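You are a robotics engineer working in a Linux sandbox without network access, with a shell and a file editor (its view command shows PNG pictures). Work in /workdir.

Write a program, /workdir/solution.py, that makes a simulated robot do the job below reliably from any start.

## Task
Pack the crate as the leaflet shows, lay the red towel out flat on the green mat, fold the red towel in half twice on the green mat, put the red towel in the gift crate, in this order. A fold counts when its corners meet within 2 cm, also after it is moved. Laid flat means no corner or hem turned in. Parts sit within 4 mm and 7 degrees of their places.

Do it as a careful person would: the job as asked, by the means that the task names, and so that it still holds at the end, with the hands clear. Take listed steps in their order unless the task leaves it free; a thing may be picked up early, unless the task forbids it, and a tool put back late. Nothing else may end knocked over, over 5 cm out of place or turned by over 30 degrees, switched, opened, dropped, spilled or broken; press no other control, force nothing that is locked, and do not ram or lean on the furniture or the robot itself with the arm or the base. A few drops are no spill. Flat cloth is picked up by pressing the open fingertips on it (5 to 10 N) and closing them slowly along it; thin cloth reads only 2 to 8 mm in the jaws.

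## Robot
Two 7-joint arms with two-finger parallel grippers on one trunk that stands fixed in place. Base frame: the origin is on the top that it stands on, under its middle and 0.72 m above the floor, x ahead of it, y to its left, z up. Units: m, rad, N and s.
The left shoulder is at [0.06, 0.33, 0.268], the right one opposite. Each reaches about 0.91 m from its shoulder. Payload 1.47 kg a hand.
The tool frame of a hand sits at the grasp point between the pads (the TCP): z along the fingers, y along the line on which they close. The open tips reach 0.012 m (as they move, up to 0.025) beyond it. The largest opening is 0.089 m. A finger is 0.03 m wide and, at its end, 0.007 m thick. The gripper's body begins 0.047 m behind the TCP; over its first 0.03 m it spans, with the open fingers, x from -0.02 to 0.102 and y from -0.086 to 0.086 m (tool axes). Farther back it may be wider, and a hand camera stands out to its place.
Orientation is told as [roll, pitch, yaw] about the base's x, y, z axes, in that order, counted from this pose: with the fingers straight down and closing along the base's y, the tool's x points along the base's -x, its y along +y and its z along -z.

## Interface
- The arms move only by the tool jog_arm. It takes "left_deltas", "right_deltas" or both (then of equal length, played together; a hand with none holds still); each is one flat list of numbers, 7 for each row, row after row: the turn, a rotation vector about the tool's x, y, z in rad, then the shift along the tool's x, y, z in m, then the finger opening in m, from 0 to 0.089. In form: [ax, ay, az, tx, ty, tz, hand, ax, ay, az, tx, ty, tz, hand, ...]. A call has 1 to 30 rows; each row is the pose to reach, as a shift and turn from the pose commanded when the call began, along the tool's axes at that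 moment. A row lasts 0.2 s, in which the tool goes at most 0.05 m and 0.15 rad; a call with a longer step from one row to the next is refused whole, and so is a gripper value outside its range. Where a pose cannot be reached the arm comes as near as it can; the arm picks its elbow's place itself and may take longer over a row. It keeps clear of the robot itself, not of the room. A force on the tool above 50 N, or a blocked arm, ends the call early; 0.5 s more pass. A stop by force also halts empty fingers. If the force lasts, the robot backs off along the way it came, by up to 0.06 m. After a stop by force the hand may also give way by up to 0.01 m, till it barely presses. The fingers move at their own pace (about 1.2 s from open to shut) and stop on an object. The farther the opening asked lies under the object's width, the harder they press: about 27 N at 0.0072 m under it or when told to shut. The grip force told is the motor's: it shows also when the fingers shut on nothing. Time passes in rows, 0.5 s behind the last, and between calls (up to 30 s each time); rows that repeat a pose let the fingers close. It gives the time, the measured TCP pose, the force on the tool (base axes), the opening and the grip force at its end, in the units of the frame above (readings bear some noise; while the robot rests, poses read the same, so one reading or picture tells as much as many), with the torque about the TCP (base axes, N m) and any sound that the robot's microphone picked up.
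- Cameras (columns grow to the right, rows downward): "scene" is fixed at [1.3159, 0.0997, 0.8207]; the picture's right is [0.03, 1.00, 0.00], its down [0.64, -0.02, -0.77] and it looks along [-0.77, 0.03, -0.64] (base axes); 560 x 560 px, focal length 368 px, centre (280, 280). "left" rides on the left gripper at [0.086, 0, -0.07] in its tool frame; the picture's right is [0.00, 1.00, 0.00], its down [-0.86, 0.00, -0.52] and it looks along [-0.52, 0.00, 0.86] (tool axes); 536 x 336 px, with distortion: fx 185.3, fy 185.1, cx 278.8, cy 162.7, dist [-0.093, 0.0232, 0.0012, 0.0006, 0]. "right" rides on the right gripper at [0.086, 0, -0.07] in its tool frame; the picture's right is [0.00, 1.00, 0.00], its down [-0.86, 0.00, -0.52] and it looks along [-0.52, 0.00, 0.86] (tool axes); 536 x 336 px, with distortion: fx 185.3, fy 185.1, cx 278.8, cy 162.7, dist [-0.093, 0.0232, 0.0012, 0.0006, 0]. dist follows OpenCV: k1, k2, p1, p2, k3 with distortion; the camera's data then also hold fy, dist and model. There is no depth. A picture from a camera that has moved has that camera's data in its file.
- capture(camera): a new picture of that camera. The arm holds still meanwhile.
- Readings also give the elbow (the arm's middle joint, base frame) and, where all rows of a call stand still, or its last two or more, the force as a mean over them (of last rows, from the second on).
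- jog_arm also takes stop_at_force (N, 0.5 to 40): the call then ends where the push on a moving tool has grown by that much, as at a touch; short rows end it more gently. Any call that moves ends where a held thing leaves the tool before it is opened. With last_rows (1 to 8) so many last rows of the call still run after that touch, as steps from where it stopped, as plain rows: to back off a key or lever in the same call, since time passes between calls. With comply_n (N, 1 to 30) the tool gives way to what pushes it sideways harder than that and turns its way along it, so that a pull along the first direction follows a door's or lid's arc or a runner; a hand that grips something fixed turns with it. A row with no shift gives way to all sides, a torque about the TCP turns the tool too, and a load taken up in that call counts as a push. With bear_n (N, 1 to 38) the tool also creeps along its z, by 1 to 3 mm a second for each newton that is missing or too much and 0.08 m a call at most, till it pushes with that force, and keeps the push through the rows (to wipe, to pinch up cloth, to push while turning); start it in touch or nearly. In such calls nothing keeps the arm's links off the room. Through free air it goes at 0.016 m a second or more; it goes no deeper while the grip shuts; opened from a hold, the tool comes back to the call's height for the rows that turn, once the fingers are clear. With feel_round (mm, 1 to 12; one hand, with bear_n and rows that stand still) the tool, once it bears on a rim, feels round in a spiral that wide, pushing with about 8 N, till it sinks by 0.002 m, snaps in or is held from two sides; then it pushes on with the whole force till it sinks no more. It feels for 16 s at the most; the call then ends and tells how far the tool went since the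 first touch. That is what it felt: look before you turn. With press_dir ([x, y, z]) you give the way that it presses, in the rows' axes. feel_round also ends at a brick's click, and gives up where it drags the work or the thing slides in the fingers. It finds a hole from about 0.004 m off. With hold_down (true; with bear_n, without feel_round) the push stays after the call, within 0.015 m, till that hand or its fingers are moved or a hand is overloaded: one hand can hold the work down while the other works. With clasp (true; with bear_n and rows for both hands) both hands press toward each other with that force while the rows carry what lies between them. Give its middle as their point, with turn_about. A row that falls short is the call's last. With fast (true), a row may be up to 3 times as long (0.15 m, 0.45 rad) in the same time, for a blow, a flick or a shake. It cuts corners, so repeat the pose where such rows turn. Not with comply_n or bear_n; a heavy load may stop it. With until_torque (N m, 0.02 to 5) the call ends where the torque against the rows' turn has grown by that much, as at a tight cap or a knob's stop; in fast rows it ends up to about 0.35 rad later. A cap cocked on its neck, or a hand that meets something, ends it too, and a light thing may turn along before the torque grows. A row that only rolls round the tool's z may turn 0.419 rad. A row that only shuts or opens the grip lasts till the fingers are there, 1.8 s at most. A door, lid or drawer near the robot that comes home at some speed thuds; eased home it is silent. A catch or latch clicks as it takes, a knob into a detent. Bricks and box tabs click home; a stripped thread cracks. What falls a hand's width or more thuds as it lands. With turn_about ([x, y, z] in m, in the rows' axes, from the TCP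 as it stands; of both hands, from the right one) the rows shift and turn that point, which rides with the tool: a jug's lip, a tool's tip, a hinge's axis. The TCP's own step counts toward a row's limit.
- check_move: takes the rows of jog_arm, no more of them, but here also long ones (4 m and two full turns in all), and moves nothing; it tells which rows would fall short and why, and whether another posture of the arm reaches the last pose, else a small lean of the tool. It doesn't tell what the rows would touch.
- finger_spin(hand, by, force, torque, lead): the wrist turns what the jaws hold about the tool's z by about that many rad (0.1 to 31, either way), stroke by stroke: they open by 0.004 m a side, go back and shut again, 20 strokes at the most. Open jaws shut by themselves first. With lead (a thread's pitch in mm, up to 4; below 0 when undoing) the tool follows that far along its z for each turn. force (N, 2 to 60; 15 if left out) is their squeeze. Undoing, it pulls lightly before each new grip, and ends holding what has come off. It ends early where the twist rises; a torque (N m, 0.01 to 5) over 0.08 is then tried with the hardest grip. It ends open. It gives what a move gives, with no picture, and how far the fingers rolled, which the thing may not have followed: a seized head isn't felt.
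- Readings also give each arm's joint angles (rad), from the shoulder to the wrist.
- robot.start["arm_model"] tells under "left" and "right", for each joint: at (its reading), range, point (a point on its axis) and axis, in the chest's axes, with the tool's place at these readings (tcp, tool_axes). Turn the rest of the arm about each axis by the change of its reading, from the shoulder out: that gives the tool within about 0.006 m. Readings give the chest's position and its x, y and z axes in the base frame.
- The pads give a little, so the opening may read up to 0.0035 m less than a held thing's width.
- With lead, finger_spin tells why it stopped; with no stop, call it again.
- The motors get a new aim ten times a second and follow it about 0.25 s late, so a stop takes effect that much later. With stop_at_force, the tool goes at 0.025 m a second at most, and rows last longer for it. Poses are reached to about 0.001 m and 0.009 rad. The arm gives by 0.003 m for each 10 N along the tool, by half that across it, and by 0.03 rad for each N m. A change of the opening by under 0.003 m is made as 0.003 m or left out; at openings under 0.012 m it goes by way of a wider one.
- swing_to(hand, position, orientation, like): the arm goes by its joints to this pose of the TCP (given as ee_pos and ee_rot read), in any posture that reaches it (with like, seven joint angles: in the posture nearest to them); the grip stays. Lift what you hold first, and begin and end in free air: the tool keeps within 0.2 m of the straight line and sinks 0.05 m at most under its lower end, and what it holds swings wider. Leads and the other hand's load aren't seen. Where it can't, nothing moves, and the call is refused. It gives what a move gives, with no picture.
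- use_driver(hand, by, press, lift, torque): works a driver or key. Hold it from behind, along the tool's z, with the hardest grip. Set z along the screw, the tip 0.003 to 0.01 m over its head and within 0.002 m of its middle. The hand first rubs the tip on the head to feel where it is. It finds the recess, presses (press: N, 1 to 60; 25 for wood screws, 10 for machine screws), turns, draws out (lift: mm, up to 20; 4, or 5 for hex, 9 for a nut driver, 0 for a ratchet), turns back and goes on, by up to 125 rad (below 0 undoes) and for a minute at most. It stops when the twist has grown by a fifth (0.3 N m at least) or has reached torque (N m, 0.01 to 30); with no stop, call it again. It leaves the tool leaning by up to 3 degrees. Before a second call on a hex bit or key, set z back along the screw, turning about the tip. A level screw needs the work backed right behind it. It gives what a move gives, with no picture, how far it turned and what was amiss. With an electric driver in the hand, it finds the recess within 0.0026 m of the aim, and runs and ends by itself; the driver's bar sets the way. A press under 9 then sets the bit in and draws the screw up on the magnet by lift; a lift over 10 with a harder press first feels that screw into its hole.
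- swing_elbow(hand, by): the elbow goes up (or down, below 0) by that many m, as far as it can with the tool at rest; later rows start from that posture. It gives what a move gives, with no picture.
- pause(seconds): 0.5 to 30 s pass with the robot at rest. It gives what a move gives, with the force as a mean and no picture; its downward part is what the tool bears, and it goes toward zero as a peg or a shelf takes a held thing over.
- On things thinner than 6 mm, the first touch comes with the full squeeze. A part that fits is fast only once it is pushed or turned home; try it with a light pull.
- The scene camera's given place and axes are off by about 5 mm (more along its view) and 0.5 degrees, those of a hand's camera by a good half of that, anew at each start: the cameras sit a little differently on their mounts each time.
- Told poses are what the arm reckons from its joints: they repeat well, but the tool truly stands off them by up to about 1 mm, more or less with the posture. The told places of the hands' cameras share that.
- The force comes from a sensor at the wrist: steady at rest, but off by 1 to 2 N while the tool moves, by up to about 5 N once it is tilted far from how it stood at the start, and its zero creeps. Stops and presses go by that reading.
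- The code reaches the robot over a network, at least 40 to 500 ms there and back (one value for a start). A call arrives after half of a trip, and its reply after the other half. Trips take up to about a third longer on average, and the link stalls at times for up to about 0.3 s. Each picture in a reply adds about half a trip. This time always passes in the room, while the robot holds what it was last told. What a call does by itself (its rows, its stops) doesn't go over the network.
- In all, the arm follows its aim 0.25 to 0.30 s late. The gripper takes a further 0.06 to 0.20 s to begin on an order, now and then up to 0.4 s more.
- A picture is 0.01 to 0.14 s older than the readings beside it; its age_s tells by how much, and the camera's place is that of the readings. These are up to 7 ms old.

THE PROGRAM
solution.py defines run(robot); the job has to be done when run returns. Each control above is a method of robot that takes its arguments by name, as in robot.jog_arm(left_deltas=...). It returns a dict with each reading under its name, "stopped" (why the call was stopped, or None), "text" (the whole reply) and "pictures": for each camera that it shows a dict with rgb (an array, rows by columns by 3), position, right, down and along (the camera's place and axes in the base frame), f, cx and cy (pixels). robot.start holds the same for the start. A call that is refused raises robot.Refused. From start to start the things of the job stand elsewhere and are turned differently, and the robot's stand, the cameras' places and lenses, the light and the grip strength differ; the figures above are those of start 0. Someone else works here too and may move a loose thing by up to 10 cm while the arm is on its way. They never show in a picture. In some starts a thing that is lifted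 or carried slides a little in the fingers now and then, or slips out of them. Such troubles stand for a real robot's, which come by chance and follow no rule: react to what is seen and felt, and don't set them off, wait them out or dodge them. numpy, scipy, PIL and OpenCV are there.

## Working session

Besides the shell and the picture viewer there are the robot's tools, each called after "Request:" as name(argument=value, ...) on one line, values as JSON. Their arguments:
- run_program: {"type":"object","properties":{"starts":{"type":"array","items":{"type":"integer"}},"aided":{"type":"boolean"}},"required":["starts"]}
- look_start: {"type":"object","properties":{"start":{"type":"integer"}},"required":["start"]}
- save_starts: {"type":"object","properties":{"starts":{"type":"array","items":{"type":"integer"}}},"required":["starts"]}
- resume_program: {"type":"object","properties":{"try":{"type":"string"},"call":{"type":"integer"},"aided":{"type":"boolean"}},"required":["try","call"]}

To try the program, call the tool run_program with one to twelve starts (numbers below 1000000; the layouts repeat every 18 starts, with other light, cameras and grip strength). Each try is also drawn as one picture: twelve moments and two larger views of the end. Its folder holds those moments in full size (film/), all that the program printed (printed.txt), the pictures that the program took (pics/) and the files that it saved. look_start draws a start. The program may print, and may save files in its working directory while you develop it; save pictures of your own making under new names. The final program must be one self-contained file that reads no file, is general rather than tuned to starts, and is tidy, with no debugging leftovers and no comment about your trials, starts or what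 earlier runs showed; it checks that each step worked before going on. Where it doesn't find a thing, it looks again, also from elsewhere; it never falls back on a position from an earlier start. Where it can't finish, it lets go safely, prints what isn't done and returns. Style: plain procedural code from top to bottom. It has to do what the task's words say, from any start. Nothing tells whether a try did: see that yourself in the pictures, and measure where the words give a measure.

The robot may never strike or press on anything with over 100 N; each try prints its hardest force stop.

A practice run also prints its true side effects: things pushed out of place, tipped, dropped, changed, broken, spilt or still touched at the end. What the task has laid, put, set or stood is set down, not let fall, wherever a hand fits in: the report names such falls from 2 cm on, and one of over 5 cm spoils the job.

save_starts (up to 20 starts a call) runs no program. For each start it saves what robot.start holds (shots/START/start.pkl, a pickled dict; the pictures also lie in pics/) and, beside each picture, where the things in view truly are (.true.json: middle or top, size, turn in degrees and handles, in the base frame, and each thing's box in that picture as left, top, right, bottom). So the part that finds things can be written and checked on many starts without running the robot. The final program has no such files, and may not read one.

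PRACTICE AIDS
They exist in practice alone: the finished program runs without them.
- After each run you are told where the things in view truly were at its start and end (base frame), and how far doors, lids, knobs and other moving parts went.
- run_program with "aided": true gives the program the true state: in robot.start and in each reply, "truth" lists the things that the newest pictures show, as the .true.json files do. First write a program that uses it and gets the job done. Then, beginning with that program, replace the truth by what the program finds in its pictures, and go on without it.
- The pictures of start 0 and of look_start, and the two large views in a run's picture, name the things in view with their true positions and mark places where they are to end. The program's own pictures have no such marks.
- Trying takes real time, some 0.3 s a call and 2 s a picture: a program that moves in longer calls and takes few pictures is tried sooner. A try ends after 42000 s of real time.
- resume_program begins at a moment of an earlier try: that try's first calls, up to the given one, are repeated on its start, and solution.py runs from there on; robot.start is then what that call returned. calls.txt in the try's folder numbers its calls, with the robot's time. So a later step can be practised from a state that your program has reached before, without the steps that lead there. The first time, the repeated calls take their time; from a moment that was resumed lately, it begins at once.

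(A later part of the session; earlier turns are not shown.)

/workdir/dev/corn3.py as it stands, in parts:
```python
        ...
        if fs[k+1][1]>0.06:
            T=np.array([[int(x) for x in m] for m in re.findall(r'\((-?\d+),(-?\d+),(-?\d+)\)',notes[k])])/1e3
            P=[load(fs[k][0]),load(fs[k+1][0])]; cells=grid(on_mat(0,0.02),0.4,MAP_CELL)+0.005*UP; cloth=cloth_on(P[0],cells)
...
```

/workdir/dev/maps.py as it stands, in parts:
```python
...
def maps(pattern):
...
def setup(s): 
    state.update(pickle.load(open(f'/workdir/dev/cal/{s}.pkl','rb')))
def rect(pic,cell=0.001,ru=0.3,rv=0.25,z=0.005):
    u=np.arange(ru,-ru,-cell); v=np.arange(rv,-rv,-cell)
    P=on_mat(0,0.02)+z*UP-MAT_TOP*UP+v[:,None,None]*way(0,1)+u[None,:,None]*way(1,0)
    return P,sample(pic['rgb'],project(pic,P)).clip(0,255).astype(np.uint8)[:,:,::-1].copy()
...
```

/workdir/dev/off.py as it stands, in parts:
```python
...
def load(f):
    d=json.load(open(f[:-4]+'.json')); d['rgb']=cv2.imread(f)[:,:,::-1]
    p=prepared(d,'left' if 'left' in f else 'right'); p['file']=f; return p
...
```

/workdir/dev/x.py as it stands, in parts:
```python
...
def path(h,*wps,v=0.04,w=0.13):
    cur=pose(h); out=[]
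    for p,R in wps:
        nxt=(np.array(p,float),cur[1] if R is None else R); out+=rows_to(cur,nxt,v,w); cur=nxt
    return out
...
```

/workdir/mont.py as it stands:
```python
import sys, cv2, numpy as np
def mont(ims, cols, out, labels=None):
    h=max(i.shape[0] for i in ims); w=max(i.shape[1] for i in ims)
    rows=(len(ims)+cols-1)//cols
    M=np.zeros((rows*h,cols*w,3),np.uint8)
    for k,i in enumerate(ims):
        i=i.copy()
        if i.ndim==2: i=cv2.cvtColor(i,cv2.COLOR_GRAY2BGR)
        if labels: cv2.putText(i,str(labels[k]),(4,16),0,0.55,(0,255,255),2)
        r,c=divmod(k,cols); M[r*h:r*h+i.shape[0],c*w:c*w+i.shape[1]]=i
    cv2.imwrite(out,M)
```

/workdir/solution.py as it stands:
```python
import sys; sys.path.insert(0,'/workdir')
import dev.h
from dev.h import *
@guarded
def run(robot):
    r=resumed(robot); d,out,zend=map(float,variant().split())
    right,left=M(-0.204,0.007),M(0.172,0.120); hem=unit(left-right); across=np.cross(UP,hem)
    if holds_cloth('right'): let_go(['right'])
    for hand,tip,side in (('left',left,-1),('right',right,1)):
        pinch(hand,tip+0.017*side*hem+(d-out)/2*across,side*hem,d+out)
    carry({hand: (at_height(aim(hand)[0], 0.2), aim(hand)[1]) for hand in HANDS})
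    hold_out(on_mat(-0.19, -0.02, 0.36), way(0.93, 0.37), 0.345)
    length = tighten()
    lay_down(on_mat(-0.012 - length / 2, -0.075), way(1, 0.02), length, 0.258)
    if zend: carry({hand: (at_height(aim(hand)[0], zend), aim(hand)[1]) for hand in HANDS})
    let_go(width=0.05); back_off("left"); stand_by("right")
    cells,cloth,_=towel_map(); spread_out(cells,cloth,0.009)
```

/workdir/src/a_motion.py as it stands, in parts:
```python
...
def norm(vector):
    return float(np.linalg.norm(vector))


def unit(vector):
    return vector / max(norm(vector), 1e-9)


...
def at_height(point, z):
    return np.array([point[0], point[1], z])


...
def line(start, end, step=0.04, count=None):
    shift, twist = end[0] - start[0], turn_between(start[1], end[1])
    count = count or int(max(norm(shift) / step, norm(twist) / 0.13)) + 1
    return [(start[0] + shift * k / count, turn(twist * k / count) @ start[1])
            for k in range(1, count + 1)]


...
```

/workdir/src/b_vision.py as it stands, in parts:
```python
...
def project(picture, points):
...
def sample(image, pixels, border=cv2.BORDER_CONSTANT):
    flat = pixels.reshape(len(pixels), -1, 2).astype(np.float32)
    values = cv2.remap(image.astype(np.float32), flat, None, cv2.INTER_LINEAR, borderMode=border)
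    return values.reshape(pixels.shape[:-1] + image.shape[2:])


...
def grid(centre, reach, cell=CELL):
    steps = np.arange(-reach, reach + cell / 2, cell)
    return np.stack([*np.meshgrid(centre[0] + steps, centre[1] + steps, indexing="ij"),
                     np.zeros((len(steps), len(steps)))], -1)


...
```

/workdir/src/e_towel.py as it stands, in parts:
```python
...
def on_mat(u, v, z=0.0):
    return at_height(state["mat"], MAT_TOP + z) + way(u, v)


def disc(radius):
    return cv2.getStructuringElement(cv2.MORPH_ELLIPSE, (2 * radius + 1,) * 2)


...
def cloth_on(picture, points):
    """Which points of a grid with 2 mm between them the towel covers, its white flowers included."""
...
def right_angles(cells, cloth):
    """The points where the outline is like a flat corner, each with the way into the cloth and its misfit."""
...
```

```bash
cd /workdir; cat src/c_things.py src/d_pack.py src/f_fold.py; cat runs/025_start1/solution.py
```

```text
# ---------------------------------------------------------------- the things of the job

# The crate in its own frame: x across it, y from the back with the pocket to the front.
RIM, FLOOR, WALL = 0.0415, 0.005, 0.0056
HALF_WIDTH, HALF_DEPTH = 0.1178, 0.1347
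GROOVE, RIB = 0.0054, 0.0058
SIDE_GROOVES_Y, BACK_GROOVES_X = -0.0559, 0.039
POCKET_HALF_WIDTH, POCKET_Y = 0.0288, -0.1431

MAT_SIZE, MAT_TOP, MAT_GREEN = (0.456, 0.346), 0.003, np.array([0.68, 1.0, 0.79])
RACK_TOP, BOARD_THICKNESS, TIN_WIDTH = 0.006, 0.004, 0.053

# Boards: colour, length and height. Tins: colour and height.
BOARDS = {"long divider": ("blue", 0.234, 0.05), "first short divider": ("yellow", 0.088, 0.05),
          "second short divider": ("yellow", 0.088, 0.05), "greeting board": ("white", 0.056, 0.085)}
DIVIDERS = list(BOARDS)[:3]
TINS = {"tea tin": ("green", 0.070), "candle tin": ("pink", 0.062), "cocoa tin": ("purple", 0.066)}

# Where the leaflet puts them: x, y and yaw in the crate's frame. A short divider's notch is ahead.
CELLS_X, CELLS_Y = 0.0794, -0.0963
PLACES = {"long divider": (0.0, SIDE_GROOVES_Y, 0.0),
          "first short divider": (-BACK_GROOVES_X, -0.0899, np.pi / 2),
          "second short divider": (BACK_GROOVES_X, -0.0899, np.pi / 2),
          "tea tin": (CELLS_X, CELLS_Y, 0.0), "candle tin": (0.0, CELLS_Y, 0.0),
          "cocoa tin": (-CELLS_X, CELLS_Y, 0.0), "greeting board": (0.0, POCKET_Y, 0.0)}


def crate_outline():
    """The edges of the light top of the crate's walls, ribs and pocket."""
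    edges = []

    def add(start, end, outward, spacing=0.018):
        outward = at_height(outward, 0)
        edges.extend(edge(at_height(start, RIM), at_height(end, RIM), outward, outward, spacing))

    x, y, groove_y = HALF_WIDTH, HALF_DEPTH, SIDE_GROOVES_Y
    for side in (-1, 1):
        add((side * x, 0.005 - y), (side * x, groove_y - 0.012), (-side, 0))
        add((side * x, groove_y + 0.012), (side * x, y - 0.005), (-side, 0))
        add((side * (x + WALL), -y), (side * (x + WALL), y), (side, 0))
        add((side * (x - 0.005), -y), (side * (BACK_GROOVES_X + 0.012), -y), (0, 1))
        add((side * x, -y - WALL), (side * (POCKET_HALF_WIDTH + 0.008), -y - WALL), (0, -1))
        add((side * POCKET_HALF_WIDTH, -y - WALL), (side * POCKET_HALF_WIDTH, -y - 2 * WALL), (-side, 0))
        add((-POCKET_HALF_WIDTH, POCKET_Y + side * WALL / 2), (POCKET_HALF_WIDTH, POCKET_Y + side * WALL / 2),
            (0, -side), 0.01)
        for rib in (-1, 1):
            for off, facing in ((rib * GROOVE / 2, -rib), (rib * (GROOVE / 2 + RIB), rib)):
                add((side * x, groove_y + off), (side * (x - RIB), groove_y + off), (0, facing))
                add((side * BACK_GROOVES_X + off, -y), (side * BACK_GROOVES_X + off, RIB - y), (facing, 0))
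    add((0.012 - BACK_GROOVES_X, -y), (BACK_GROOVES_X - 0.012, -y), (0, 1))
    add((0.005 - x, y), (x - 0.005, y), (0, -1))
    add((-x, y + WALL), (x, y + WALL), (0, 1))
    return np.array(edges)


def board_outline(name, foot):
    _, length, height = BOARDS[name]
    return prism(rectangle(length, BOARD_THICKNESS), foot, foot + height, 0.008)


def tin_outline(name, foot):
    corners = [TIN_WIDTH / 2 * along(angle) for angle in np.radians(np.arange(0, 360, 10))]
    return prism(corners, foot, foot + TINS[name][1], 0.012)


def mat_outline():
    return prism(rectangle(*MAT_SIZE), 0.0, MAT_TOP, 0.02)


def shifted(place, x, y, yaw=0.0):
    """A place (x, y, yaw) that is given in the frame of another."""
    return np.r_[(at_height(place, 0) + turn(place[2] * UP) @ [x, y, 0])[:2], place[2] + yaw]


def mat_pixels(picture):
    corners = [at_height(shifted(state["mat"], *corner), MAT_TOP) for corner in rectangle(*MAT_SIZE)]
    rim = [a + share * (b - a) for a, b in zip(corners, corners[1:] + corners) for share in np.arange(0, 1, 0.05)]
    mask = np.zeros(picture["free"].shape, np.uint8)
    cv2.fillPoly(mask, [project(picture, np.array(rim)).astype(np.int32)], 1)
    return cv2.dilate(mask, np.ones((7, 7))) > 0


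# ---------------------------------------------------------------- finding them

WORK_AREA = ((0.35, 0.05), 0.85)
HALF_TURN = np.radians(np.arange(0, 180, 3))


def spot_mat(pictures):
    cells = grid(*WORK_AREA)
    layer = votes(pictures, "green", [MAT_TOP], cells) + votes(pictures, "red", [MAT_TOP], cells)
    score, guess = search(layer, cells, MAT_SIZE, HALF_TURN)[0]
    return fit(pictures, mat_outline(), "green", guess, (6, 4, 3))[0] if score > 0.5 else None


def balance_colours(pictures):
    """Takes each camera's colour cast out of its pictures, with the mat's green as the measure."""
    for hand in HANDS:
        greens = [picture["rgb"][mat_pixels(picture) & coloured(picture, "green")]
                  for picture in pictures if picture["hand"] == hand]
        if sum(map(len, greens)) > 2000:
            green = np.median(np.concatenate(greens), 0)
            state["gains"][hand] = state["gains"][hand] * MAT_GREEN * green[1] / green
    return [prepared(picture["raw"], picture["hand"]) for picture in pictures]


def spot_crate(pictures, area=WORK_AREA):
    cells = grid(*area)
    size = (2 * (HALF_WIDTH + WALL), 2 * (HALF_DEPTH + WALL))
    score, guess = search(votes(pictures, "wood", [RIM], cells), cells, size, HALF_TURN)[0]
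    state["score"] = score
    return guess if score > 0.3 else None


def spot_tin(pictures, name, area=WORK_AREA):
    colour, height = TINS[name]
    cells = grid(*area)
    layer = votes(pictures, colour, [height], cells, mat_pixels if colour == "green" else None)
    score, guess = search(layer, cells, (TIN_WIDTH,), [0.0])[0]
    state["score"] = score
    return guess if score > 0.35 else None


def spot_boards(pictures, name, area=WORK_AREA, yaws=HALF_TURN, count=1):
    colour, length, height = BOARDS[name]
    cells = grid(*area)
    layer = votes(pictures, colour, RACK_TOP + height * np.array([0.4, 0.6, 0.8]), cells)
    found = search(layer, cells, (length, 0.01), yaws, count, margin=0.01)
    state["score"] = [f[0] for f in found]
    return [guess for score, guess in found if score > 0.2]
# ---------------------------------------------------------------- looking round

LOOK_HEIGHT, CARRY_HEIGHT = 0.34, 0.19


def look_round(bearings):
    pictures = []
    for hand, angles in bearings.items():
        for bearing in np.radians(angles):
            place = at_height(shoulder(hand) + 0.4 * along(bearing), LOOK_HEIGHT)
            travel(hand, place, tool_axes(bearing + np.pi, 0.6 * along(bearing)), LOOK_HEIGHT, OPEN)
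            pictures.append(look(hand))
    return pictures


def park(hand):
    bearing = np.radians(15 if hand == "left" else -15)
    travel(hand, at_height(shoulder(hand) + 0.33 * along(bearing), SAFE_HEIGHT),
           tool_axes(bearing + np.pi), SAFE_HEIGHT)


def stand_by(hand):
    """Waits beside the mat, past the leaflet, from where the hand can go down on a straight way."""
    bearing = heading(at_height(state["mat"], 0) - shoulder(hand)) + (0.4 if hand == "left" else -0.4)
    place = at_height(shoulder(hand) + 0.5 * along(bearing), SAFE_HEIGHT)
    travel(hand, place, tool_axes(bearing + np.pi), min(aim(hand)[0][2] + 0.1, SAFE_HEIGHT))


def views_round(hand, place, z, height):
    """Pictures of a place from its four sides, as far as the arm reaches them."""
    yaws = sorted(place[2] + np.pi / 2 * np.arange(4),
                  key=lambda yaw: (yaw - heading(at_height(place, 0) - shoulder(hand))) % (2 * np.pi))
    pictures = []
    for yaw, eye_z, aside in zip(yaws, z + np.array([0.0, 0.03, -0.02, 0.01]), (0.05, -0.05, 0.05, -0.05)):
        view = viewpoint(at_height(place, eye_z) + aside * along(yaw + np.pi / 2), yaw, 0.35)
        if wrist_turn(hand, view[0], yaw) < 2.7 and can_reach(hand, *view):
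            travel(hand, *view, height, OPEN)
            pictures.append(look(hand))
    return pictures


def survey(start):
    """Looks over the table with both hands, finds the mat, and gives the pictures."""
    pictures = [prepared(start["pictures"][hand], hand) for hand in HANDS]
    pictures += look_round({"right": [20]})
    park("right")
    pictures += look_round({"left": [-30, 15, 60, 105]})
    mat = spot_mat(pictures)
    if mat is None:
        raise Trouble("the green mat was not found")
    mat[2] += np.pi * (along(mat[2] - np.pi / 2)[:2] @ mat[:2] < 0)
    state["mat"] = mat
    return balance_colours(pictures)


def measure_crate(hand, guess):
    """Finds which way round the crate stands and, on its edges, how the hand's camera sits."""
    pictures = views_round(hand, guess, 0.25, 0.15)
    outline = crate_outline()
    guesses = [shifted(guess, 0, y, yaw) for yaw in (0, np.pi) for y in (-0.012, 0, 0.012)]
    place = best_fit(pictures[:1], outline, "wood", guesses, (9, 5, 3, 2))[0]
    place = fit(pictures, outline, "wood", place, (9, 7))[0]
    place = fit(pictures, outline, "wood", place, (8, 6, 4), calibrate=True)[0]
    place = best_fit(pictures, outline, "wood", [place, shifted(place, 0, 0, np.pi)], (2, 1.5))[0]
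    place, share = fit(pictures, outline, "wood", place, (3, 2, 1.5), calibrate=True)
    note("crate", place, share, state["mount"][hand] * 1e3, len(pictures))
    if share < 0.6:
        raise Trouble("the crate was not found")
    state["crate"] = place


# ---------------------------------------------------------------- boards

GRIP_DEPTH = 0.002      # of the grasp point under a board's top edge
PLAY = 0.00075          # of a board in its slot, to each side


def grip_offset(name):
    """How far from a board's middle it is taken, so that its near end stays in the camera's view."""
    return max(0.0, BOARDS[name][1] / 2 - 0.092)


def refine_board(pictures, name, guess):
    guesses = [shifted(guess, x, 0) for x in (0, -0.01, 0.01)]
    place, share = best_fit(pictures, board_outline(name, RACK_TOP), BOARDS[name][0], guesses, (7, 4, 2.5, 1.5))
    note(name, place, share)
    return place


def measure_boards(hand, guess):
    """Looks at the rack from close by. Each place's yaw points to the short dividers' notches."""
    pictures = views_round(hand, guess, 0.26, CARRY_HEIGHT)
    area = (guess, 0.25)
    long = refine_board(pictures, "long divider", spot_boards(pictures, "long divider", area)[0])
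    shorts = [refine_board(pictures, "first short divider", place)
              for place in spot_boards(pictures, "first short divider", area, [long[2]], 2)]
    for place in shorts:
        notch = [np.array([[at_height(shifted(place, x, 0), z) for z in (0.012, 0.018, 0.024)]])
                 for x in (0.034, -0.034)]
        ahead, behind = (sum(sample(contrast(picture, "yellow"), project(picture, points)).sum()
                             for picture in pictures) for points in notch)
        note("notch", ahead, behind)
        place[2] += np.pi * (ahead > behind)
    middle = np.r_[np.mean(shorts, 0)[:2], shorts[0][2]]
    greeting = refine_board(pictures, "greeting board", shifted(middle, 0.11, 0, np.pi / 2))
    state["places"].update(zip(BOARDS, (long, *shorts, greeting)))


def place_in_crate(name):
    return shifted(state["crate"], *PLACES[name])


def follow_crate(hand):
    """Measures the crate from where the hand is; if it has been moved, finds it again from above."""
    picture = look(hand)
    place, share = fit([picture], crate_outline(), "wood", state["crate"], (7, 5, 3, 2, 1.5))
    note("crate", place * 1e3, round(share, 2))
    if share > 0.5:
        state["crate"] = place
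        return picture
    raise Trouble("the crate was lost")


def board_yaws(hand, name):
    """The yaws for taking a board and for putting it in that turn the wrist least."""
    source, goal = state["places"][name], place_in_crate(name)
    pairs = [(source[2] + a, goal[2] + b) for a in (0, np.pi) for b in (0, np.pi) if a == b or "short" not in name]
    return min(pairs, key=lambda pair: max(wrist_turn(hand, at_height(place, 0), yaw)
                                           for place, yaw in zip((source, goal), pair)))


def take_board(hand, name, yaw):
    colour, _, height = BOARDS[name]
    top, place = RACK_TOP + height, state["places"][name]
    travel(hand, at_height(place, top + 0.045) - grip_offset(name) * along(yaw), tool_axes(yaw),
           CARRY_HEIGHT, 0.025)
    place, share = fit([look(hand)], board_outline(name, RACK_TOP), colour, place, (4, 2.5, 1.5))
    note(name, place, share)
    yaw += wrap(place[2] - yaw, np.pi)
    move(hand, at_height(place, top + 0.03) - grip_offset(name) * along(yaw), tool_axes(yaw))
    if descend(hand, top - GRIP_DEPTH, 4.0):
        raise Trouble(f"the fingers met something at the {name}")
    set_fingers(hand, 0.0)


def held_frame(picture):
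    """The frame of a held board's top, from the place of its middle along the tool's x."""
    axes = picture["told"][1] @ CAMERA_AXES.T
    place = picture["told"][0] - axes @ CAMERA_AT

    def frame(hold):
        return place + axes @ [hold[0], 0, -GRIP_DEPTH], axes @ DOWN_POSE
    return frame


def grip_pose(place, hold, z):
    """The hand's pose that brings the middle of a held board over a place (x, y, yaw)."""
    return at_height(place, z) + hold * along(place[2]), tool_axes(place[2])


def entering(gaps, softness):
    """The chance of each end to enter its slot, for a board that is off by (along, across, skew)."""
    ends = np.array([-1, 1])
    lengthwise, across = gaps[..., :1] * ends, np.abs(gaps[..., 1:2] + gaps[..., 2:] * ends)
    return expit((PLAY - lengthwise) / softness) * expit((PLAY - across) / softness)


def slide_in(hand, name, place, hold):
    """Lowers a held board to the crate's floor. Each end that catches tells where its slot is not."""
    _, length, height = BOARDS[name]
    foot = height - GRIP_DEPTH
    slots = state["chance"].normal(size=(500, 3)) * [0.0007, 0.0007, 0.0004 if name in DIVIDERS else 0.0001]
    suits, belief = entering(slots[:, None] - slots, 0.0003).prod(-1), np.ones(len(slots))
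    z = aim(hand)[0][2] - 0.006
    for _ in range(25):
        x, y, skew = slots[np.argmax(suits @ belief)]
        play({hand: [(at_height(aim(hand)[0], z + 0.003), aim(hand)[1]),
                     grip_pose(shifted(place, x, y, 2 * skew / length), hold, z + 0.003)]})
        unloaded = wrench(hand)
        descend(hand, FLOOR + foot - 0.004, 1.8, step=0.0015)
        tcp, axes = pose(hand)
        z = tcp[2]
        off = (tcp + axes @ [hold, 0, foot] - at_height(place, 0)) @ turn(place[2] * UP)
        off[2] = wrap(yaw_and_lean(axes)[0] - place[2]) * length / 2
        if z - foot < FLOOR + 0.012:
            note("IN", name, round(z - foot, 4), off * 1e3)
            return True
        move(hand, aim(hand)[0] - 0.002 * UP, step=0.001)
        push, torque = (wrench(hand) - unloaded) @ axes
        if push[2] < -1.0:
            contact = hold - (foot * push[0] - torque[1]) / push[2]
            caught = contact * np.array([-1, 1]) > -0.27 * length
            belief *= (1 - 0.95 * caught * entering(off - slots, 0.00015)).prod(-1)
            note("foot", round(z - foot, 4), off * 1e3, round(push[2], 1), round(contact, 3))
    return False


def put_board(hand, name, yaw):
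    colour, _, height = BOARDS[name]
    hold, z = -grip_offset(name), FLOOR + 0.05 + 0.012 + height - GRIP_DEPTH

    def goal():
        place = place_in_crate(name)
        return np.r_[place[:2], yaw + wrap(place[2] - yaw, np.pi)]

    travel(hand, *grip_pose(goal(), hold, z), CARRY_HEIGHT)
    picture = follow_crate(hand)
    (seen,), share = fit([picture], board_outline(name, -height), colour, [hold], (6, 3, 1.5), held_frame(picture))
    note("hold", round(seen * 1e3, 2), round(share, 2), [(t["centre"], t["tilt"], t["foot_top_z"]) for t in thing(name.replace("first ", "").replace("second ", ""))], pose(hand)[0])
    hold = seen if name in DIVIDERS else hold
    if not slide_in(hand, name, goal(), hold):
        raise Trouble(f"the {name} did not go in")
    set_fingers(hand, 0.012)
    rise(hand, z)


# ---------------------------------------------------------------- tins

TIN_GRIP_DEPTH = 0.004


def leaning(yaw, lean):
    """Fingers down, tipped toward the camera's side, so that the hand's body stays high."""
    return tool_axes(yaw, -lean * along(yaw))


def tin_grip(hand, name):
    """A yaw and lean that reach a tin and keep the open fingers off its neighbours."""
    place = at_height(state["places"][name], TINS[name][1] - TIN_GRIP_DEPTH)
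    others = [at_height(other, place[2]) for key, other in state["places"].items() if key != name]
    out = place - shoulder(hand)

    def cost(grip):
        tips = [place + side * 0.05 * along(grip[0] + np.pi / 2) for side in (-1, 1)]
        room = min([0.075] + [norm(tip - other) for tip in tips for other in others])
        return grip[1] + 0.1 * wrist_turn(hand, place, grip[0]) - 40 * room

    grips = [(heading(out) + np.pi + aside, lean) for aside in np.radians(np.arange(-90, 91, 15))
             for lean in (0.0, 0.2, 0.4, 0.6) if norm(out[:2]) < 0.7 + 0.27 * lean * np.cos(aside)]
    for yaw, lean in sorted(grips, key=cost)[:12]:
        if can_reach(hand, place, leaning(yaw, lean)):
            return yaw, lean
    raise Trouble(f"the {name} is out of reach")


def take_tin(hand, name):
    colour, height = TINS[name]
    yaw, lean = tin_grip(hand, name)
    axes, place = leaning(yaw, lean), state["places"][name]
    travel(hand, at_height(place, height) - 0.07 * axes[:, 2], axes, CARRY_HEIGHT, OPEN)
    picture = look(hand)
    place, share = fit([picture], tin_outline(name, 0.0), colour, place[:2], (14, 8, 4, 2), round_frame)
    note(name, place, share, yaw, lean, thing(name))
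    grip = at_height(place, height - TIN_GRIP_DEPTH)
    move(hand, grip - 0.04 * axes[:, 2], width=0.075)
    if move(hand, grip, step=0.005, stop_at_force=4.0):
        raise Trouble(f"the fingers met something at the {name}")
    set_fingers(hand, TIN_WIDTH - 0.008)
    del state["places"][name]
    return lean


def round_frame(place):
    return at_height(place, 0), np.eye(3)


def put_tin(hand, name, lean):
    colour, height = TINS[name]
    seated = FLOOR + height - TIN_GRIP_DEPTH
    goal = at_height(place_in_crate(name), seated)
    yaws = sorted(state["crate"][2] + np.pi / 2 * np.arange(4), key=lambda yaw: wrist_turn(hand, goal, yaw))
    yaw = next(yaw for yaw in yaws if can_reach(hand, goal, leaning(yaw, lean)))
    axes = leaning(yaw, lean)
    travel(hand, goal + 0.07 * UP, axes, CARRY_HEIGHT)
    picture = follow_crate(hand)
    tcp = held_frame(picture)(np.zeros(3))[0]
    place, share = fit([picture], tin_outline(name, tcp[2] - GRIP_DEPTH + TIN_GRIP_DEPTH - height), colour, tcp[:2], (6, 3, 2), round_frame)
    note(name, "held", (place - tcp[:2]) * 1e3, share, yaw, thing(name))
    goal = at_height(place_in_crate(name), seated)
    move(hand, goal + 0.06 * UP)
    descend(hand, seated - 0.004, 3.0, step=0.003)
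    set_fingers(hand, TIN_WIDTH + 0.006)
    rise(hand, seated + 0.06)
# ---------------------------------------------------------------- folding it and putting it away

def drape(direction, path):
    """Lifts the line that the hands hold, so that the two halves hang together, and trails them down.

    The hands turn till their line has that direction. Each step of the path gives the place of its
    middle on the mat, how each hand leans, and the speed.
    """
    held = {hand: aim(hand) for hand in HANDS}
    half = at_height(held["left"][0] - held["right"][0], 0) / 2
    twist = turn(wrap(heading(direction) - heading(half)) * UP)
    for number, (middle, leans, step) in enumerate(path):
        carry({hand: (on_mat(*middle) + side * twist @ half, turn(np.cross(lean, UP)) @ twist @ held[hand][1])
               for hand, side, lean in zip(HANDS, (1, -1), leans)}, step)
        if number == 1:
            state["now"] = state["robot"].pause(seconds=1.5)
            note("hangs", corners())
    let_go(width=0.028)
    stand_by("right")


def measure_fold(size):
    """The frame of the folded towel; too large an outline tells that its corners have not met."""
    cells, cloth, _ = towel_map(-0.1)
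    frame = middle, _, sides = frame_of(cells, cloth)
    note("folded", mm(middle), sides - size, round(cloth.sum() * MAP_CELL ** 2 / sides.prod(), 3), corner_gaps(cells, cloth), spread())
    if np.abs(sides - size).max() > 0.03:
        raise Trouble("the corners of the fold do not meet")
    return frame


def fold_once(middle, axes, sides):
    """Folds the short hems onto each other; they end toward the left."""
    for hand, side in zip(HANDS, (1, -1)):
        pinch(hand, middle + side * (sides[1] / 2 - 0.025) * axes[1], axes[1], 0.042)
    aside, ahead = (NO_LEAN, way(0.6, 0)), (way(-0.3, 0),) * 2      # the right wrist keeps off the left arm
    drape(way(0, 1), (((-0.01, 0.016, 0.12), (NO_LEAN, way(0.3, 0)), 0.03), ((0.0, 0.016, 0.24), aside, 0.03),
                      ((0.02, 0.016, 0.22), aside, 0.03), ((-0.03, 0.016, 0.17), (NO_LEAN, way(0.4, 0)), 0.015),
                      ((-0.18, 0.016, 0.04), ahead, 0.02)))
    return measure_fold(TOWEL / (2, 1))


def fold_again(middle, axes, sides):
    """Folds the long hems onto each other; the four corners end on the near left.

    Fingers only pick up the top layer, so at the open end that layer is first pushed back.
    """
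    middle = middle - 0.004 * axes[1]       # the half that ends below has the longer way round the bend
    open_end, fold = (middle + side * sides[0] / 2 * axes[0] for side in (1, -1))
    gather("left", open_end - 0.044 * axes[0], axes[1], 0.06, end=0.02, drift=-axes[0])
    pinch("left", open_end - 0.026 * axes[0], axes[0], 0.05, lean=-0.25 * axes[0])
    pinch("right", fold + 0.011 * axes[0], -axes[0], 0.05)
    drape(way(1, 0), [((-0.125, v, z), (way(0, lean),) * 2, step) for v, z, lean, step in (
        (0.02, 0.12, 0.0, 0.03), (-0.07, 0.19, 0.0, 0.03), (-0.08, 0.16, 0.0, 0.03), (-0.04, 0.115, 0.1, 0.015),
        (0.055, 0.04, 0.3, 0.02))])
    return measure_fold(TOWEL / 2)


def stow(middle, axes, sides):
    """Carries the folded towel by its four corners and trails it down into the crate's large compartment."""
    centre = at_height(shifted(state["crate"], 0, (SIDE_GROOVES_Y + HALF_DEPTH) / 2), 0)
    twist = turn(wrap(state["crate"][2] - heading(axes[0]), np.pi) * UP)
    tip, inward = (sides[0] * axes[0] - sides[1] * axes[1]) / 2, unit(axes[1] - axes[0])
    pinch("left", middle + tip + 0.028 * inward, inward, OPEN)
    hand_axes, length = aim("left")[1], 2 * norm(tip)
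    carry({"left": (at_height(middle - 0.4 * tip, length + 0.06), hand_axes)}, 0.02)
    start = centre - 1.08 * twist @ tip
    travel("left", at_height(start, length + 0.07), twist @ hand_axes, 0.0)
    state["now"] = state["robot"].pause(seconds=1.0)
    carry({"left": (at_height(start, length), twist @ hand_axes)}, 0.015)
    end = centre + twist @ (tip + 0.028 * inward)
    carry({"left": (at_height(end, 0.04), twist @ hand_axes)}, 0.012)
    let_go(["left"], 0.03)
    note("stowed", corners(), spread())
    move("left", at_height(end - 0.016 * twist @ inward, 0.09), width=0.0)
    descend("left", 0.025, 3.0, step=0.003)
    rise("left", 0.2)
    note("patted", corners(), spread())
import sys; sys.path.insert(0,'/workdir')
from dev.h import *
def run(robot):
    r=init(robot); h='left'
    P=[prepared(robot.start['pictures'][k],k) for k in HANDS]+look_round({'right':[20]}); park('right')
    P+=look_round({'left':[-30,15,60,105]})
    state['mat']=spot_mat(P); P=balance_colours(P)
    for n in TINS: state['places'][n]=spot_tin(P,n,((0.5,0.0),0.45))
    measure_crate(h,spot_crate(P))
    name='long divider'; g=spot_boards(P,name)[0]; sh=spot_boards(P,'first short divider',(g,0.2),[g[2]],2)
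    measure_boards(h,np.r_[(g[:2]+np.mean(sh,0)[:2])/2,g[2]])
    for name in PLACES:
        if name in BOARDS:
            a,b=board_yaws(h,name); take_board(h,name,a); del state['places'][name]; put_board(h,name,b)
        else: put_tin(h,name,take_tin(h,name))
    views_round(h,state['crate'],0.27,0.2)
    pickle.dump({k:state[k] for k in('crate','mount','gains','mat','places')},open('state.pkl','wb'))
    park(h)
```

```bash
cd /workdir; cat dev/maps.py dev/rows.py dev/last.py; grep -n "def flower" -A28 bak/074/e_towel.py | head -90; ls runs | tail -60 | tr '\n' ' '
```

```text
from off import *
import pickle,re
state['robot']=type('R',(),{'note':lambda s,*a:print(*a)})()
def maps(pattern):
    out=[]
    for d in sorted(glob.glob(f'/workdir/runs/{pattern}')):
        s=int(d.split('start')[1]); 
        if not os.path.exists(d+'/log.txt'): continue
        L=open(d+'/log.txt').read().split('\n')
        notes=[l for l in L if l.startswith('# map')]
        fs=[]
        for f in sorted(glob.glob(d+'/pics/*_left.png')):
            j=json.load(open(f[:-4]+'.json'))
            p=np.array(j['position'])
            if abs(p[2]-0.36)<0.006 and norm(toM(p)[:2]-[0,.04])<0.06: fs.append(f)
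        for k,f in enumerate(fs): out.append((s,f,notes[k] if len(notes)==len(fs) else ''))
    return out
def setup(s): 
    state.update(pickle.load(open(f'/workdir/dev/cal/{s}.pkl','rb')))
def rect(pic,cell=0.001,ru=0.3,rv=0.25,z=0.005):
    u=np.arange(ru,-ru,-cell); v=np.arange(rv,-rv,-cell)
    P=on_mat(0,0.02)+z*UP-MAT_TOP*UP+v[:,None,None]*way(0,1)+u[None,:,None]*way(1,0)
    return P,sample(pic['rgb'],project(pic,P)).clip(0,255).astype(np.uint8)[:,:,::-1].copy()
if __name__=='__main__':
    ims=[];labs=[]
    for s,f,n in maps(sys.argv[1]):
        setup(s); P,im=rect(load(f),0.0025); ims.append(im); m=re.search(r"', ([01]\.\d+)",n); labs.append(f"{f.split('/')[3][:3]}_{s}:{os.path.basename(f)[:3]} {m.group(1) if m else ''}")
    a=int(sys.argv[2]) if len(sys.argv)>2 else 0
    print(len(ims)); mont(ims[a:a+36],6,'/workdir/viz/a.png',labs[a:a+36])
from maps import *
state['shoulder']={'left':np.array([.06,.33,.268]),'right':np.array([.06,-.33,.268])}
def draw(s,f,C=0.002,ru=0.3,rv=0.25):
    setup(s); pic=load(f); P,im=rect(pic,C,ru,rv)
    cells=grid(on_mat(0,0.02),0.4,MAP_CELL)+0.005*UP; cloth=cloth_on(pic,cells)
    px=lambda p:(int(round((ru-(p-on_mat(0,0.02))@way(1,0))/C)),int(round((rv-(p-on_mat(0,0.02))@way(0,1))/C)))
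    for tip,inward,m in right_angles(cells,cloth):
        if m<0.25: cv2.line(im,px(tip),px(tip+0.02*inward),(255,0,0),1,cv2.LINE_AA); cv2.putText(im,'%d'%(m*100),px(tip),0,0.35,(0,0,0),1)
    return im
if __name__=='__main__':
    ims=[];labs=[]; a=int(sys.argv[2]) if len(sys.argv)>2 else 0; cols=int(sys.argv[3]) if len(sys.argv)>3 else 5
    L=[x for x in maps(sys.argv[1]) if len(sys.argv)<5 or re.search(sys.argv[4],x[2])]; print(len(L))
    for s,f,n in L[a:a+28]:
        ims.append(draw(s,f)); labs.append(f"{f.split('/')[3][:3]}_{s}:{os.path.basename(f)[:3]}")
    mont(ims,cols,'/workdir/viz/a.png',labs)
from maps import *
ims=[];labs=[]
for pat in sys.argv[1:]:
    pat,_,n=pat.partition(':')
    for s,f,_ in maps(pat)[-int(n or 1):]:
        setup(s); ims.append(rect(load(f),0.00125,0.27,0.2)[1]); labs.append(f"{f.split('/')[3][:3]}_{s}:{os.path.basename(f)[:3]}")
mont(ims,min(4,len(ims)),'/workdir/viz/a.png',labs)
54:def flowers_on(cells, cloth, picture):
55-    rgb = sample(picture["rgb"], project(picture, cells))
56-    pale = rgb[..., 1] / (rgb[..., 0] + 10)
57-    low, high = np.percentile(pale[cloth], [25, 97])
58-    pale = np.clip((pale - low) / (high - low), 0, 1) * cloth
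59-    blobs = ndimage.gaussian_filter(pale, 2.0) - ndimage.gaussian_filter(pale, 4.0)
60-    tops = (blobs == ndimage.maximum_filter(blobs, footprint=disc(5))) & (blobs > 0.12)
61-    weights = np.maximum(blobs, 0)[..., None] ** 2
62-    sums = cv2.filter2D(np.dstack([cells * weights, weights]), -1, disc(3) * 1.0)[tops]
63-    return sums[:, :3] / sums[:, 3:]
64-
65-
66:def flower_rows(flowers):
67-    """The unbroken pieces of the pattern's rows, each from right to left.
68-
69-    A row is told from a slanting line of flowers where the cloth lies smooth, and followed on from there.
70-    """
71-    gaps = flowers[None] - flowers[:, None]
72-    apart = np.linalg.norm(gaps, axis=-1)
73-    slanting = np.abs(apart - np.hypot(PITCH / 2, ROW_SPACING)) < 0.0022
74-    sure = (np.abs(apart - PITCH) < 0.0018) & (slanting @ slanting)
75-    rows = set()
76-    for pair in zip(*np.nonzero(np.triu(sure))):
77-        row = list(pair)
78-        for _ in range(2):
79-            while len(row) < ROW_LENGTH:
80-                ahead = unit(gaps[row[-min(3, len(row))], row[-1]])
81-                misses = np.linalg.norm(gaps[row[-1]] - (PITCH - 0.002) * ahead, axis=1)
82-                if misses.min() > 0.0065:
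83-                    break
84-                row.append(np.argmin(misses))
85-            row.reverse()
86-        if sure[row[1:], row[:-1]].sum() > 2:
87-            rows.add(tuple(row if gaps[row[0], row[-1]] @ way(1, 0.5) > 0 else row[::-1]))
88-    return [flowers[list(row)] for row in sorted(rows)]
89-
90-
91-def hem_side(row, flowers):
92-    """1 if no row lies beside this one on its far side, -1 if none does on its near side, else 0."""
93-    across = np.cross(np.diff(row, axis=0), UP) * ROW_SPACING / PITCH
94-    far, near = (np.linalg.norm(((row[1:] + row[:-1]) / 2 + side * across)[:, None] - flowers, axis=-1)
049_start4 050_start4 051_start4 052_start4 053_start2 054_start2 054_start4 054_start5 055_start2 055_start4 055_start5 056_start4 057_start4 058_start4 059_start4 060_start4 061_start5 062_start5 063_start2 063_start4 063_start5 064_start5 065_start5 066_start5 067_start5 068_start1 068_start2 068_start4 068_start5 069_start1 069_start2 069_start4 069_start5 070_start1 070_start2 070_start3 070_start4 071_start1 071_start2 071_start3 071_start4 071_start6 071_start8 072_start1 073_start1 073_start2 074_start1 074_start3 074_start4 074_start5 074_start6 074_start8 075_start10 075_start12 075_start13 075_start15 075_start16 075_start9 076_start13 077_start13 
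```

```bash
cd /workdir/dev; cat off.py; python rows.py '075*' 0 7; grep -h "^# map" ../runs/075_start13/log.txt | head -20
```

```text
import sys; sys.path.insert(0,'/workdir')
from dev.h import *
import json,os
from mont import mont
state.update(mount={h:np.zeros(6) for h in HANDS},gains={h:np.ones(3) for h in HANDS})
def load(f):
    d=json.load(open(f[:-4]+'.json')); d['rgb']=cv2.imread(f)[:,:,::-1]
    p=prepared(d,'left' if 'left' in f else 'right'); p['file']=f; return p
def loadrun(run): return [load(f) for f in sorted(glob.glob(f'/workdir/runs/{run}/pics/*.png')) if 'scene' not in f]
def truth(s):
    T={}
    for f in glob.glob(f'/workdir/shots/{s%18}/pics/*.true.json'):
        for t in json.load(open(f))['things']:
            p=np.array(t.get('centre',t.get('top'))); L=T.setdefault(t['name'],[])
            if not any(np.allclose(p,q) for q in L): L.append(p)
    return T
def overlay(pic,items,sc=2):
    im=cv2.resize(pic['rgb'][:,:,::-1].clip(0,255).astype(np.uint8),None,fx=sc,fy=sc,interpolation=cv2.INTER_CUBIC)
    for outline,frame,colour in items:
        v,f,q,n,w=find_edges(pic,outline,frame,colour,1.5); uv=project(pic,frame[0]+outline[:,0]@frame[1].T)
        for a,b,o in zip(uv[v],q[v],f[v]):
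            cv2.circle(im,tuple(np.round((a+.5)*sc-.5).astype(int).tolist()),1,(255,0,0),-1)
            if o: cv2.circle(im,tuple(np.round((b+.5)*sc-.5).astype(int).tolist()),1,(0,0,255),-1)
    return im
38
# map ('(13,-3,1) (144,-10,6) (-55,-25,44) (-78,1,1)', 0.2, 0.071)
# map ('(13,-3,1) (144,-10,6) (-55,-25,44) (-78,1,1)', 0.2, 0.071)
# map ('(-94,107,1) (9,-21,1) (202,56,76) (127,114,4)', 0.27, 0.079)
# map ('(-94,107,1) (9,-21,1) (202,56,76) (127,114,4)', 0.27, 0.079)
# map ('(-105,135,1) (-133,-228,13) (-185,30,1) (127,70,40)', 0.54, 0.046)
# map ('(-105,135,1) (-133,-228,13) (-185,30,1) (127,70,40)', 0.54, 0.046)
# map ('(170,11,5) (-132,-228,14) (-204,7,1) (173,120,1)', 0.77, 0.04)
# map ('(198,112,1) (-197,122,1) (-187,-54,9) (162,-70,5)', 0.79, 0.03)
# map ('(198,112,1) (-197,122,1) (-179,-135,30) (162,-70,4)', 0.8, 0.038)
# map ('(190,113,1) (-205,92,1) (-179,-175,7) (132,-73,27)', 0.88, 0.036)
```

View /workdir/viz/a.png

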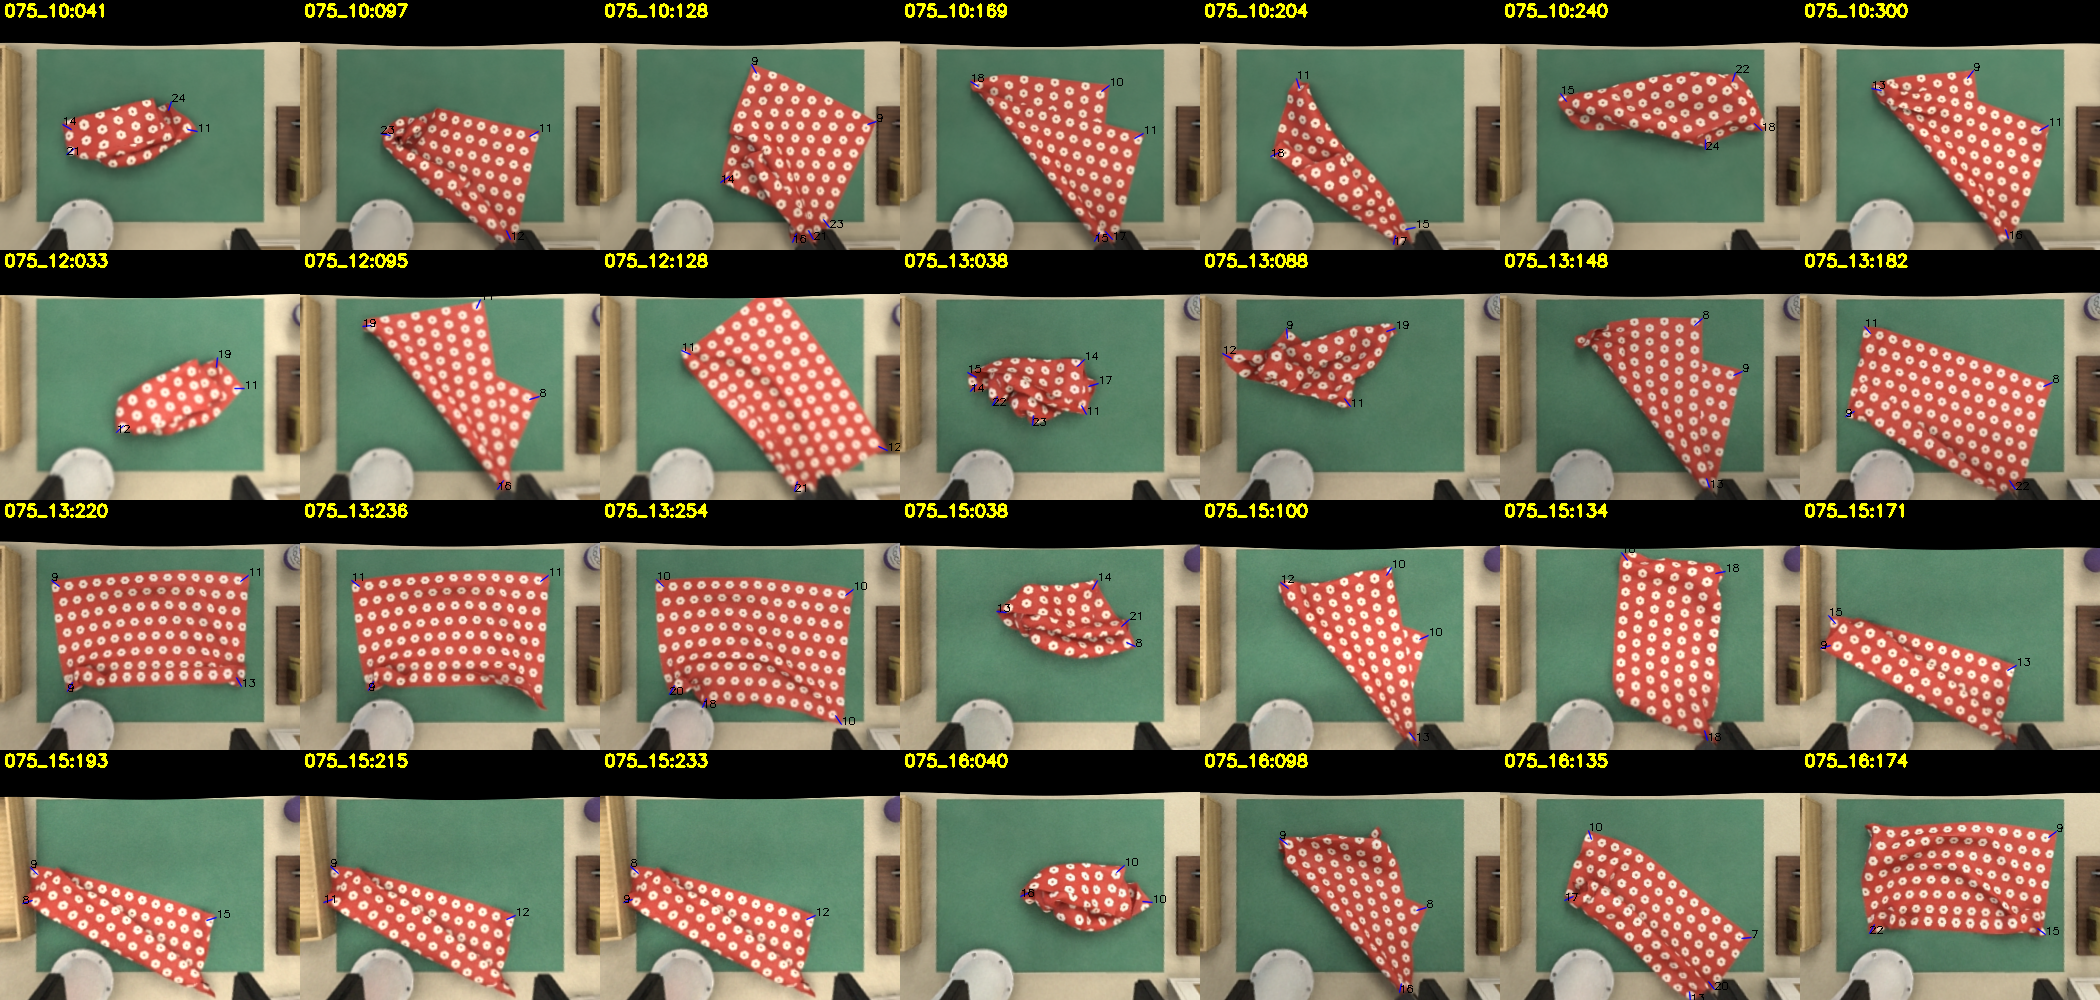

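```bash
cd /workdir; mkdir -p bak/077; cp src/*.py bak/077/; cat > dev/hems.py <<'EOF'
from maps import *
state['shoulder']={'left':np.array([.06,.33,.268]),'right':np.array([.06,-.33,.268])}
PITCH=0.0282
def flowers_on(cells, cloth, picture):
    rgb = sample(picture["rgb"], project(picture, cells))
    pale = rgb[..., 1] / (rgb[..., 0] + 10)
    low, high = np.percentile(pale[cloth], [25, 97])
    pale = np.clip((pale - low) / (high - low), 0, 1) * cloth
    blobs = ndimage.gaussian_filter(pale, 2.0) - ndimage.gaussian_filter(pale, 4.0)
    tops = (blobs == ndimage.maximum_filter(blobs, footprint=disc(5))) & (blobs > 0.12)
    weights = np.maximum(blobs, 0)[..., None] ** 2
    sums = cv2.filter2D(np.dstack([cells * weights, weights]), -1, disc(3) * 1.0)[tops]
    return sums[:, :3] / sums[:, 3:]
def row_share(flowers,a,b,inward):
    hem=unit(at_height(b-a,0)); across=np.cross(UP,hem); across*=np.sign(across@inward)
    spots=(flowers-a)@np.c_[hem,across]
    spots=spots[(spots[:,1]>-0.02)&(spots[:,1]<0.055)]
    gaps=spots[None]-spots[:,None]
    linked=(np.abs(np.linalg.norm(gaps,axis=-1)-PITCH+0.0003)<0.0025)&(gaps[...,0]>0.93*PITCH-0.002)
    starts=spots[linked.any(1),0]
    stops=np.arange(0.02,norm(b-a)-0.02,0.005)[:,None]
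    return ((stops>starts)&(stops<starts+PITCH)).any(1).mean()
def analyse(s,f,n):
    setup(s); pic=load(f)
    cells=grid(on_mat(0,0.02),0.4,MAP_CELL)+0.005*UP; cloth=cloth_on(pic,cells)
    ends=right_angles(cells,cloth); fl=flowers_on(cells,cloth,pic)
    T=np.array([M(*(np.array(c,float)/1e3)) for c in re.findall(r'\((-?\d+),(-?\d+),(-?\d+)\)',n)]) if n else None
    out=[]
    for i,a in enumerate(ends):
        for b in ends[:i]:
            d=norm(a[0]-b[0])
            if not 0.28<d<0.41: continue
            best=min(a,b,key=lambda e:e[2])
            sh=row_share(fl,a[0],b[0],a[1]+b[1])
            k=None
            if T is not None:
                da,db=(np.linalg.norm((T-e[0])[:,:2],axis=1) for e in (a,b))
                k=min(max(da[x],db[y]) for x,y in((0,1),(1,0),(2,3),(3,2)))
            out.append((sh,d,k,a,b))
    return pic,fl,ends,sorted(out,key=lambda o:-o[0])
if __name__=='__main__':
    ims=[];labs=[];C=0.002;ru=0.3;rv=0.25
    px=lambda p:(int(round((ru-(p-on_mat(0,0.02))@way(1,0))/C)),int(round((rv-(p-on_mat(0,0.02))@way(0,1))/C)))
    L=[x for p in sys.argv[1].split(',') for x in maps(p)]; a0=int(sys.argv[2]); L2=[]
    for s,f,n in L:
        pic,fl,ends,out=analyse(s,f,n)
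        if not out or out[0][0]<0.25: continue
        im=rect(pic,C,ru,rv)[1]
        for sh,d,k,a,b in out[:3][::-1]:
            if sh>0.25:
                cv2.line(im,px(a[0]),px(b[0]),(255,0,0) if sh>0.55 else (0,255,255),1,cv2.LINE_AA); cv2.putText(im,'%d'%(sh*100),px((a[0]+b[0])/2),0,0.5,(0,0,0),2)
        for tip,inward,m in ends:
            if m<0.3: cv2.putText(im,'%d'%(m*100),px(tip),0,0.35,(0,0,0),1)
        ims.append(im); labs.append(f"{f.split('/')[3][:3]}_{s}:{os.path.basename(f)[:3]}")
    print(len(L),len(ims)); mont(ims[a0:a0+35],7,'/workdir/viz/a.png',labs[a0:a0+35])
EOF
cd dev; python hems.py '075*,074*,073*,071*' 0
```

```text
163 115
```

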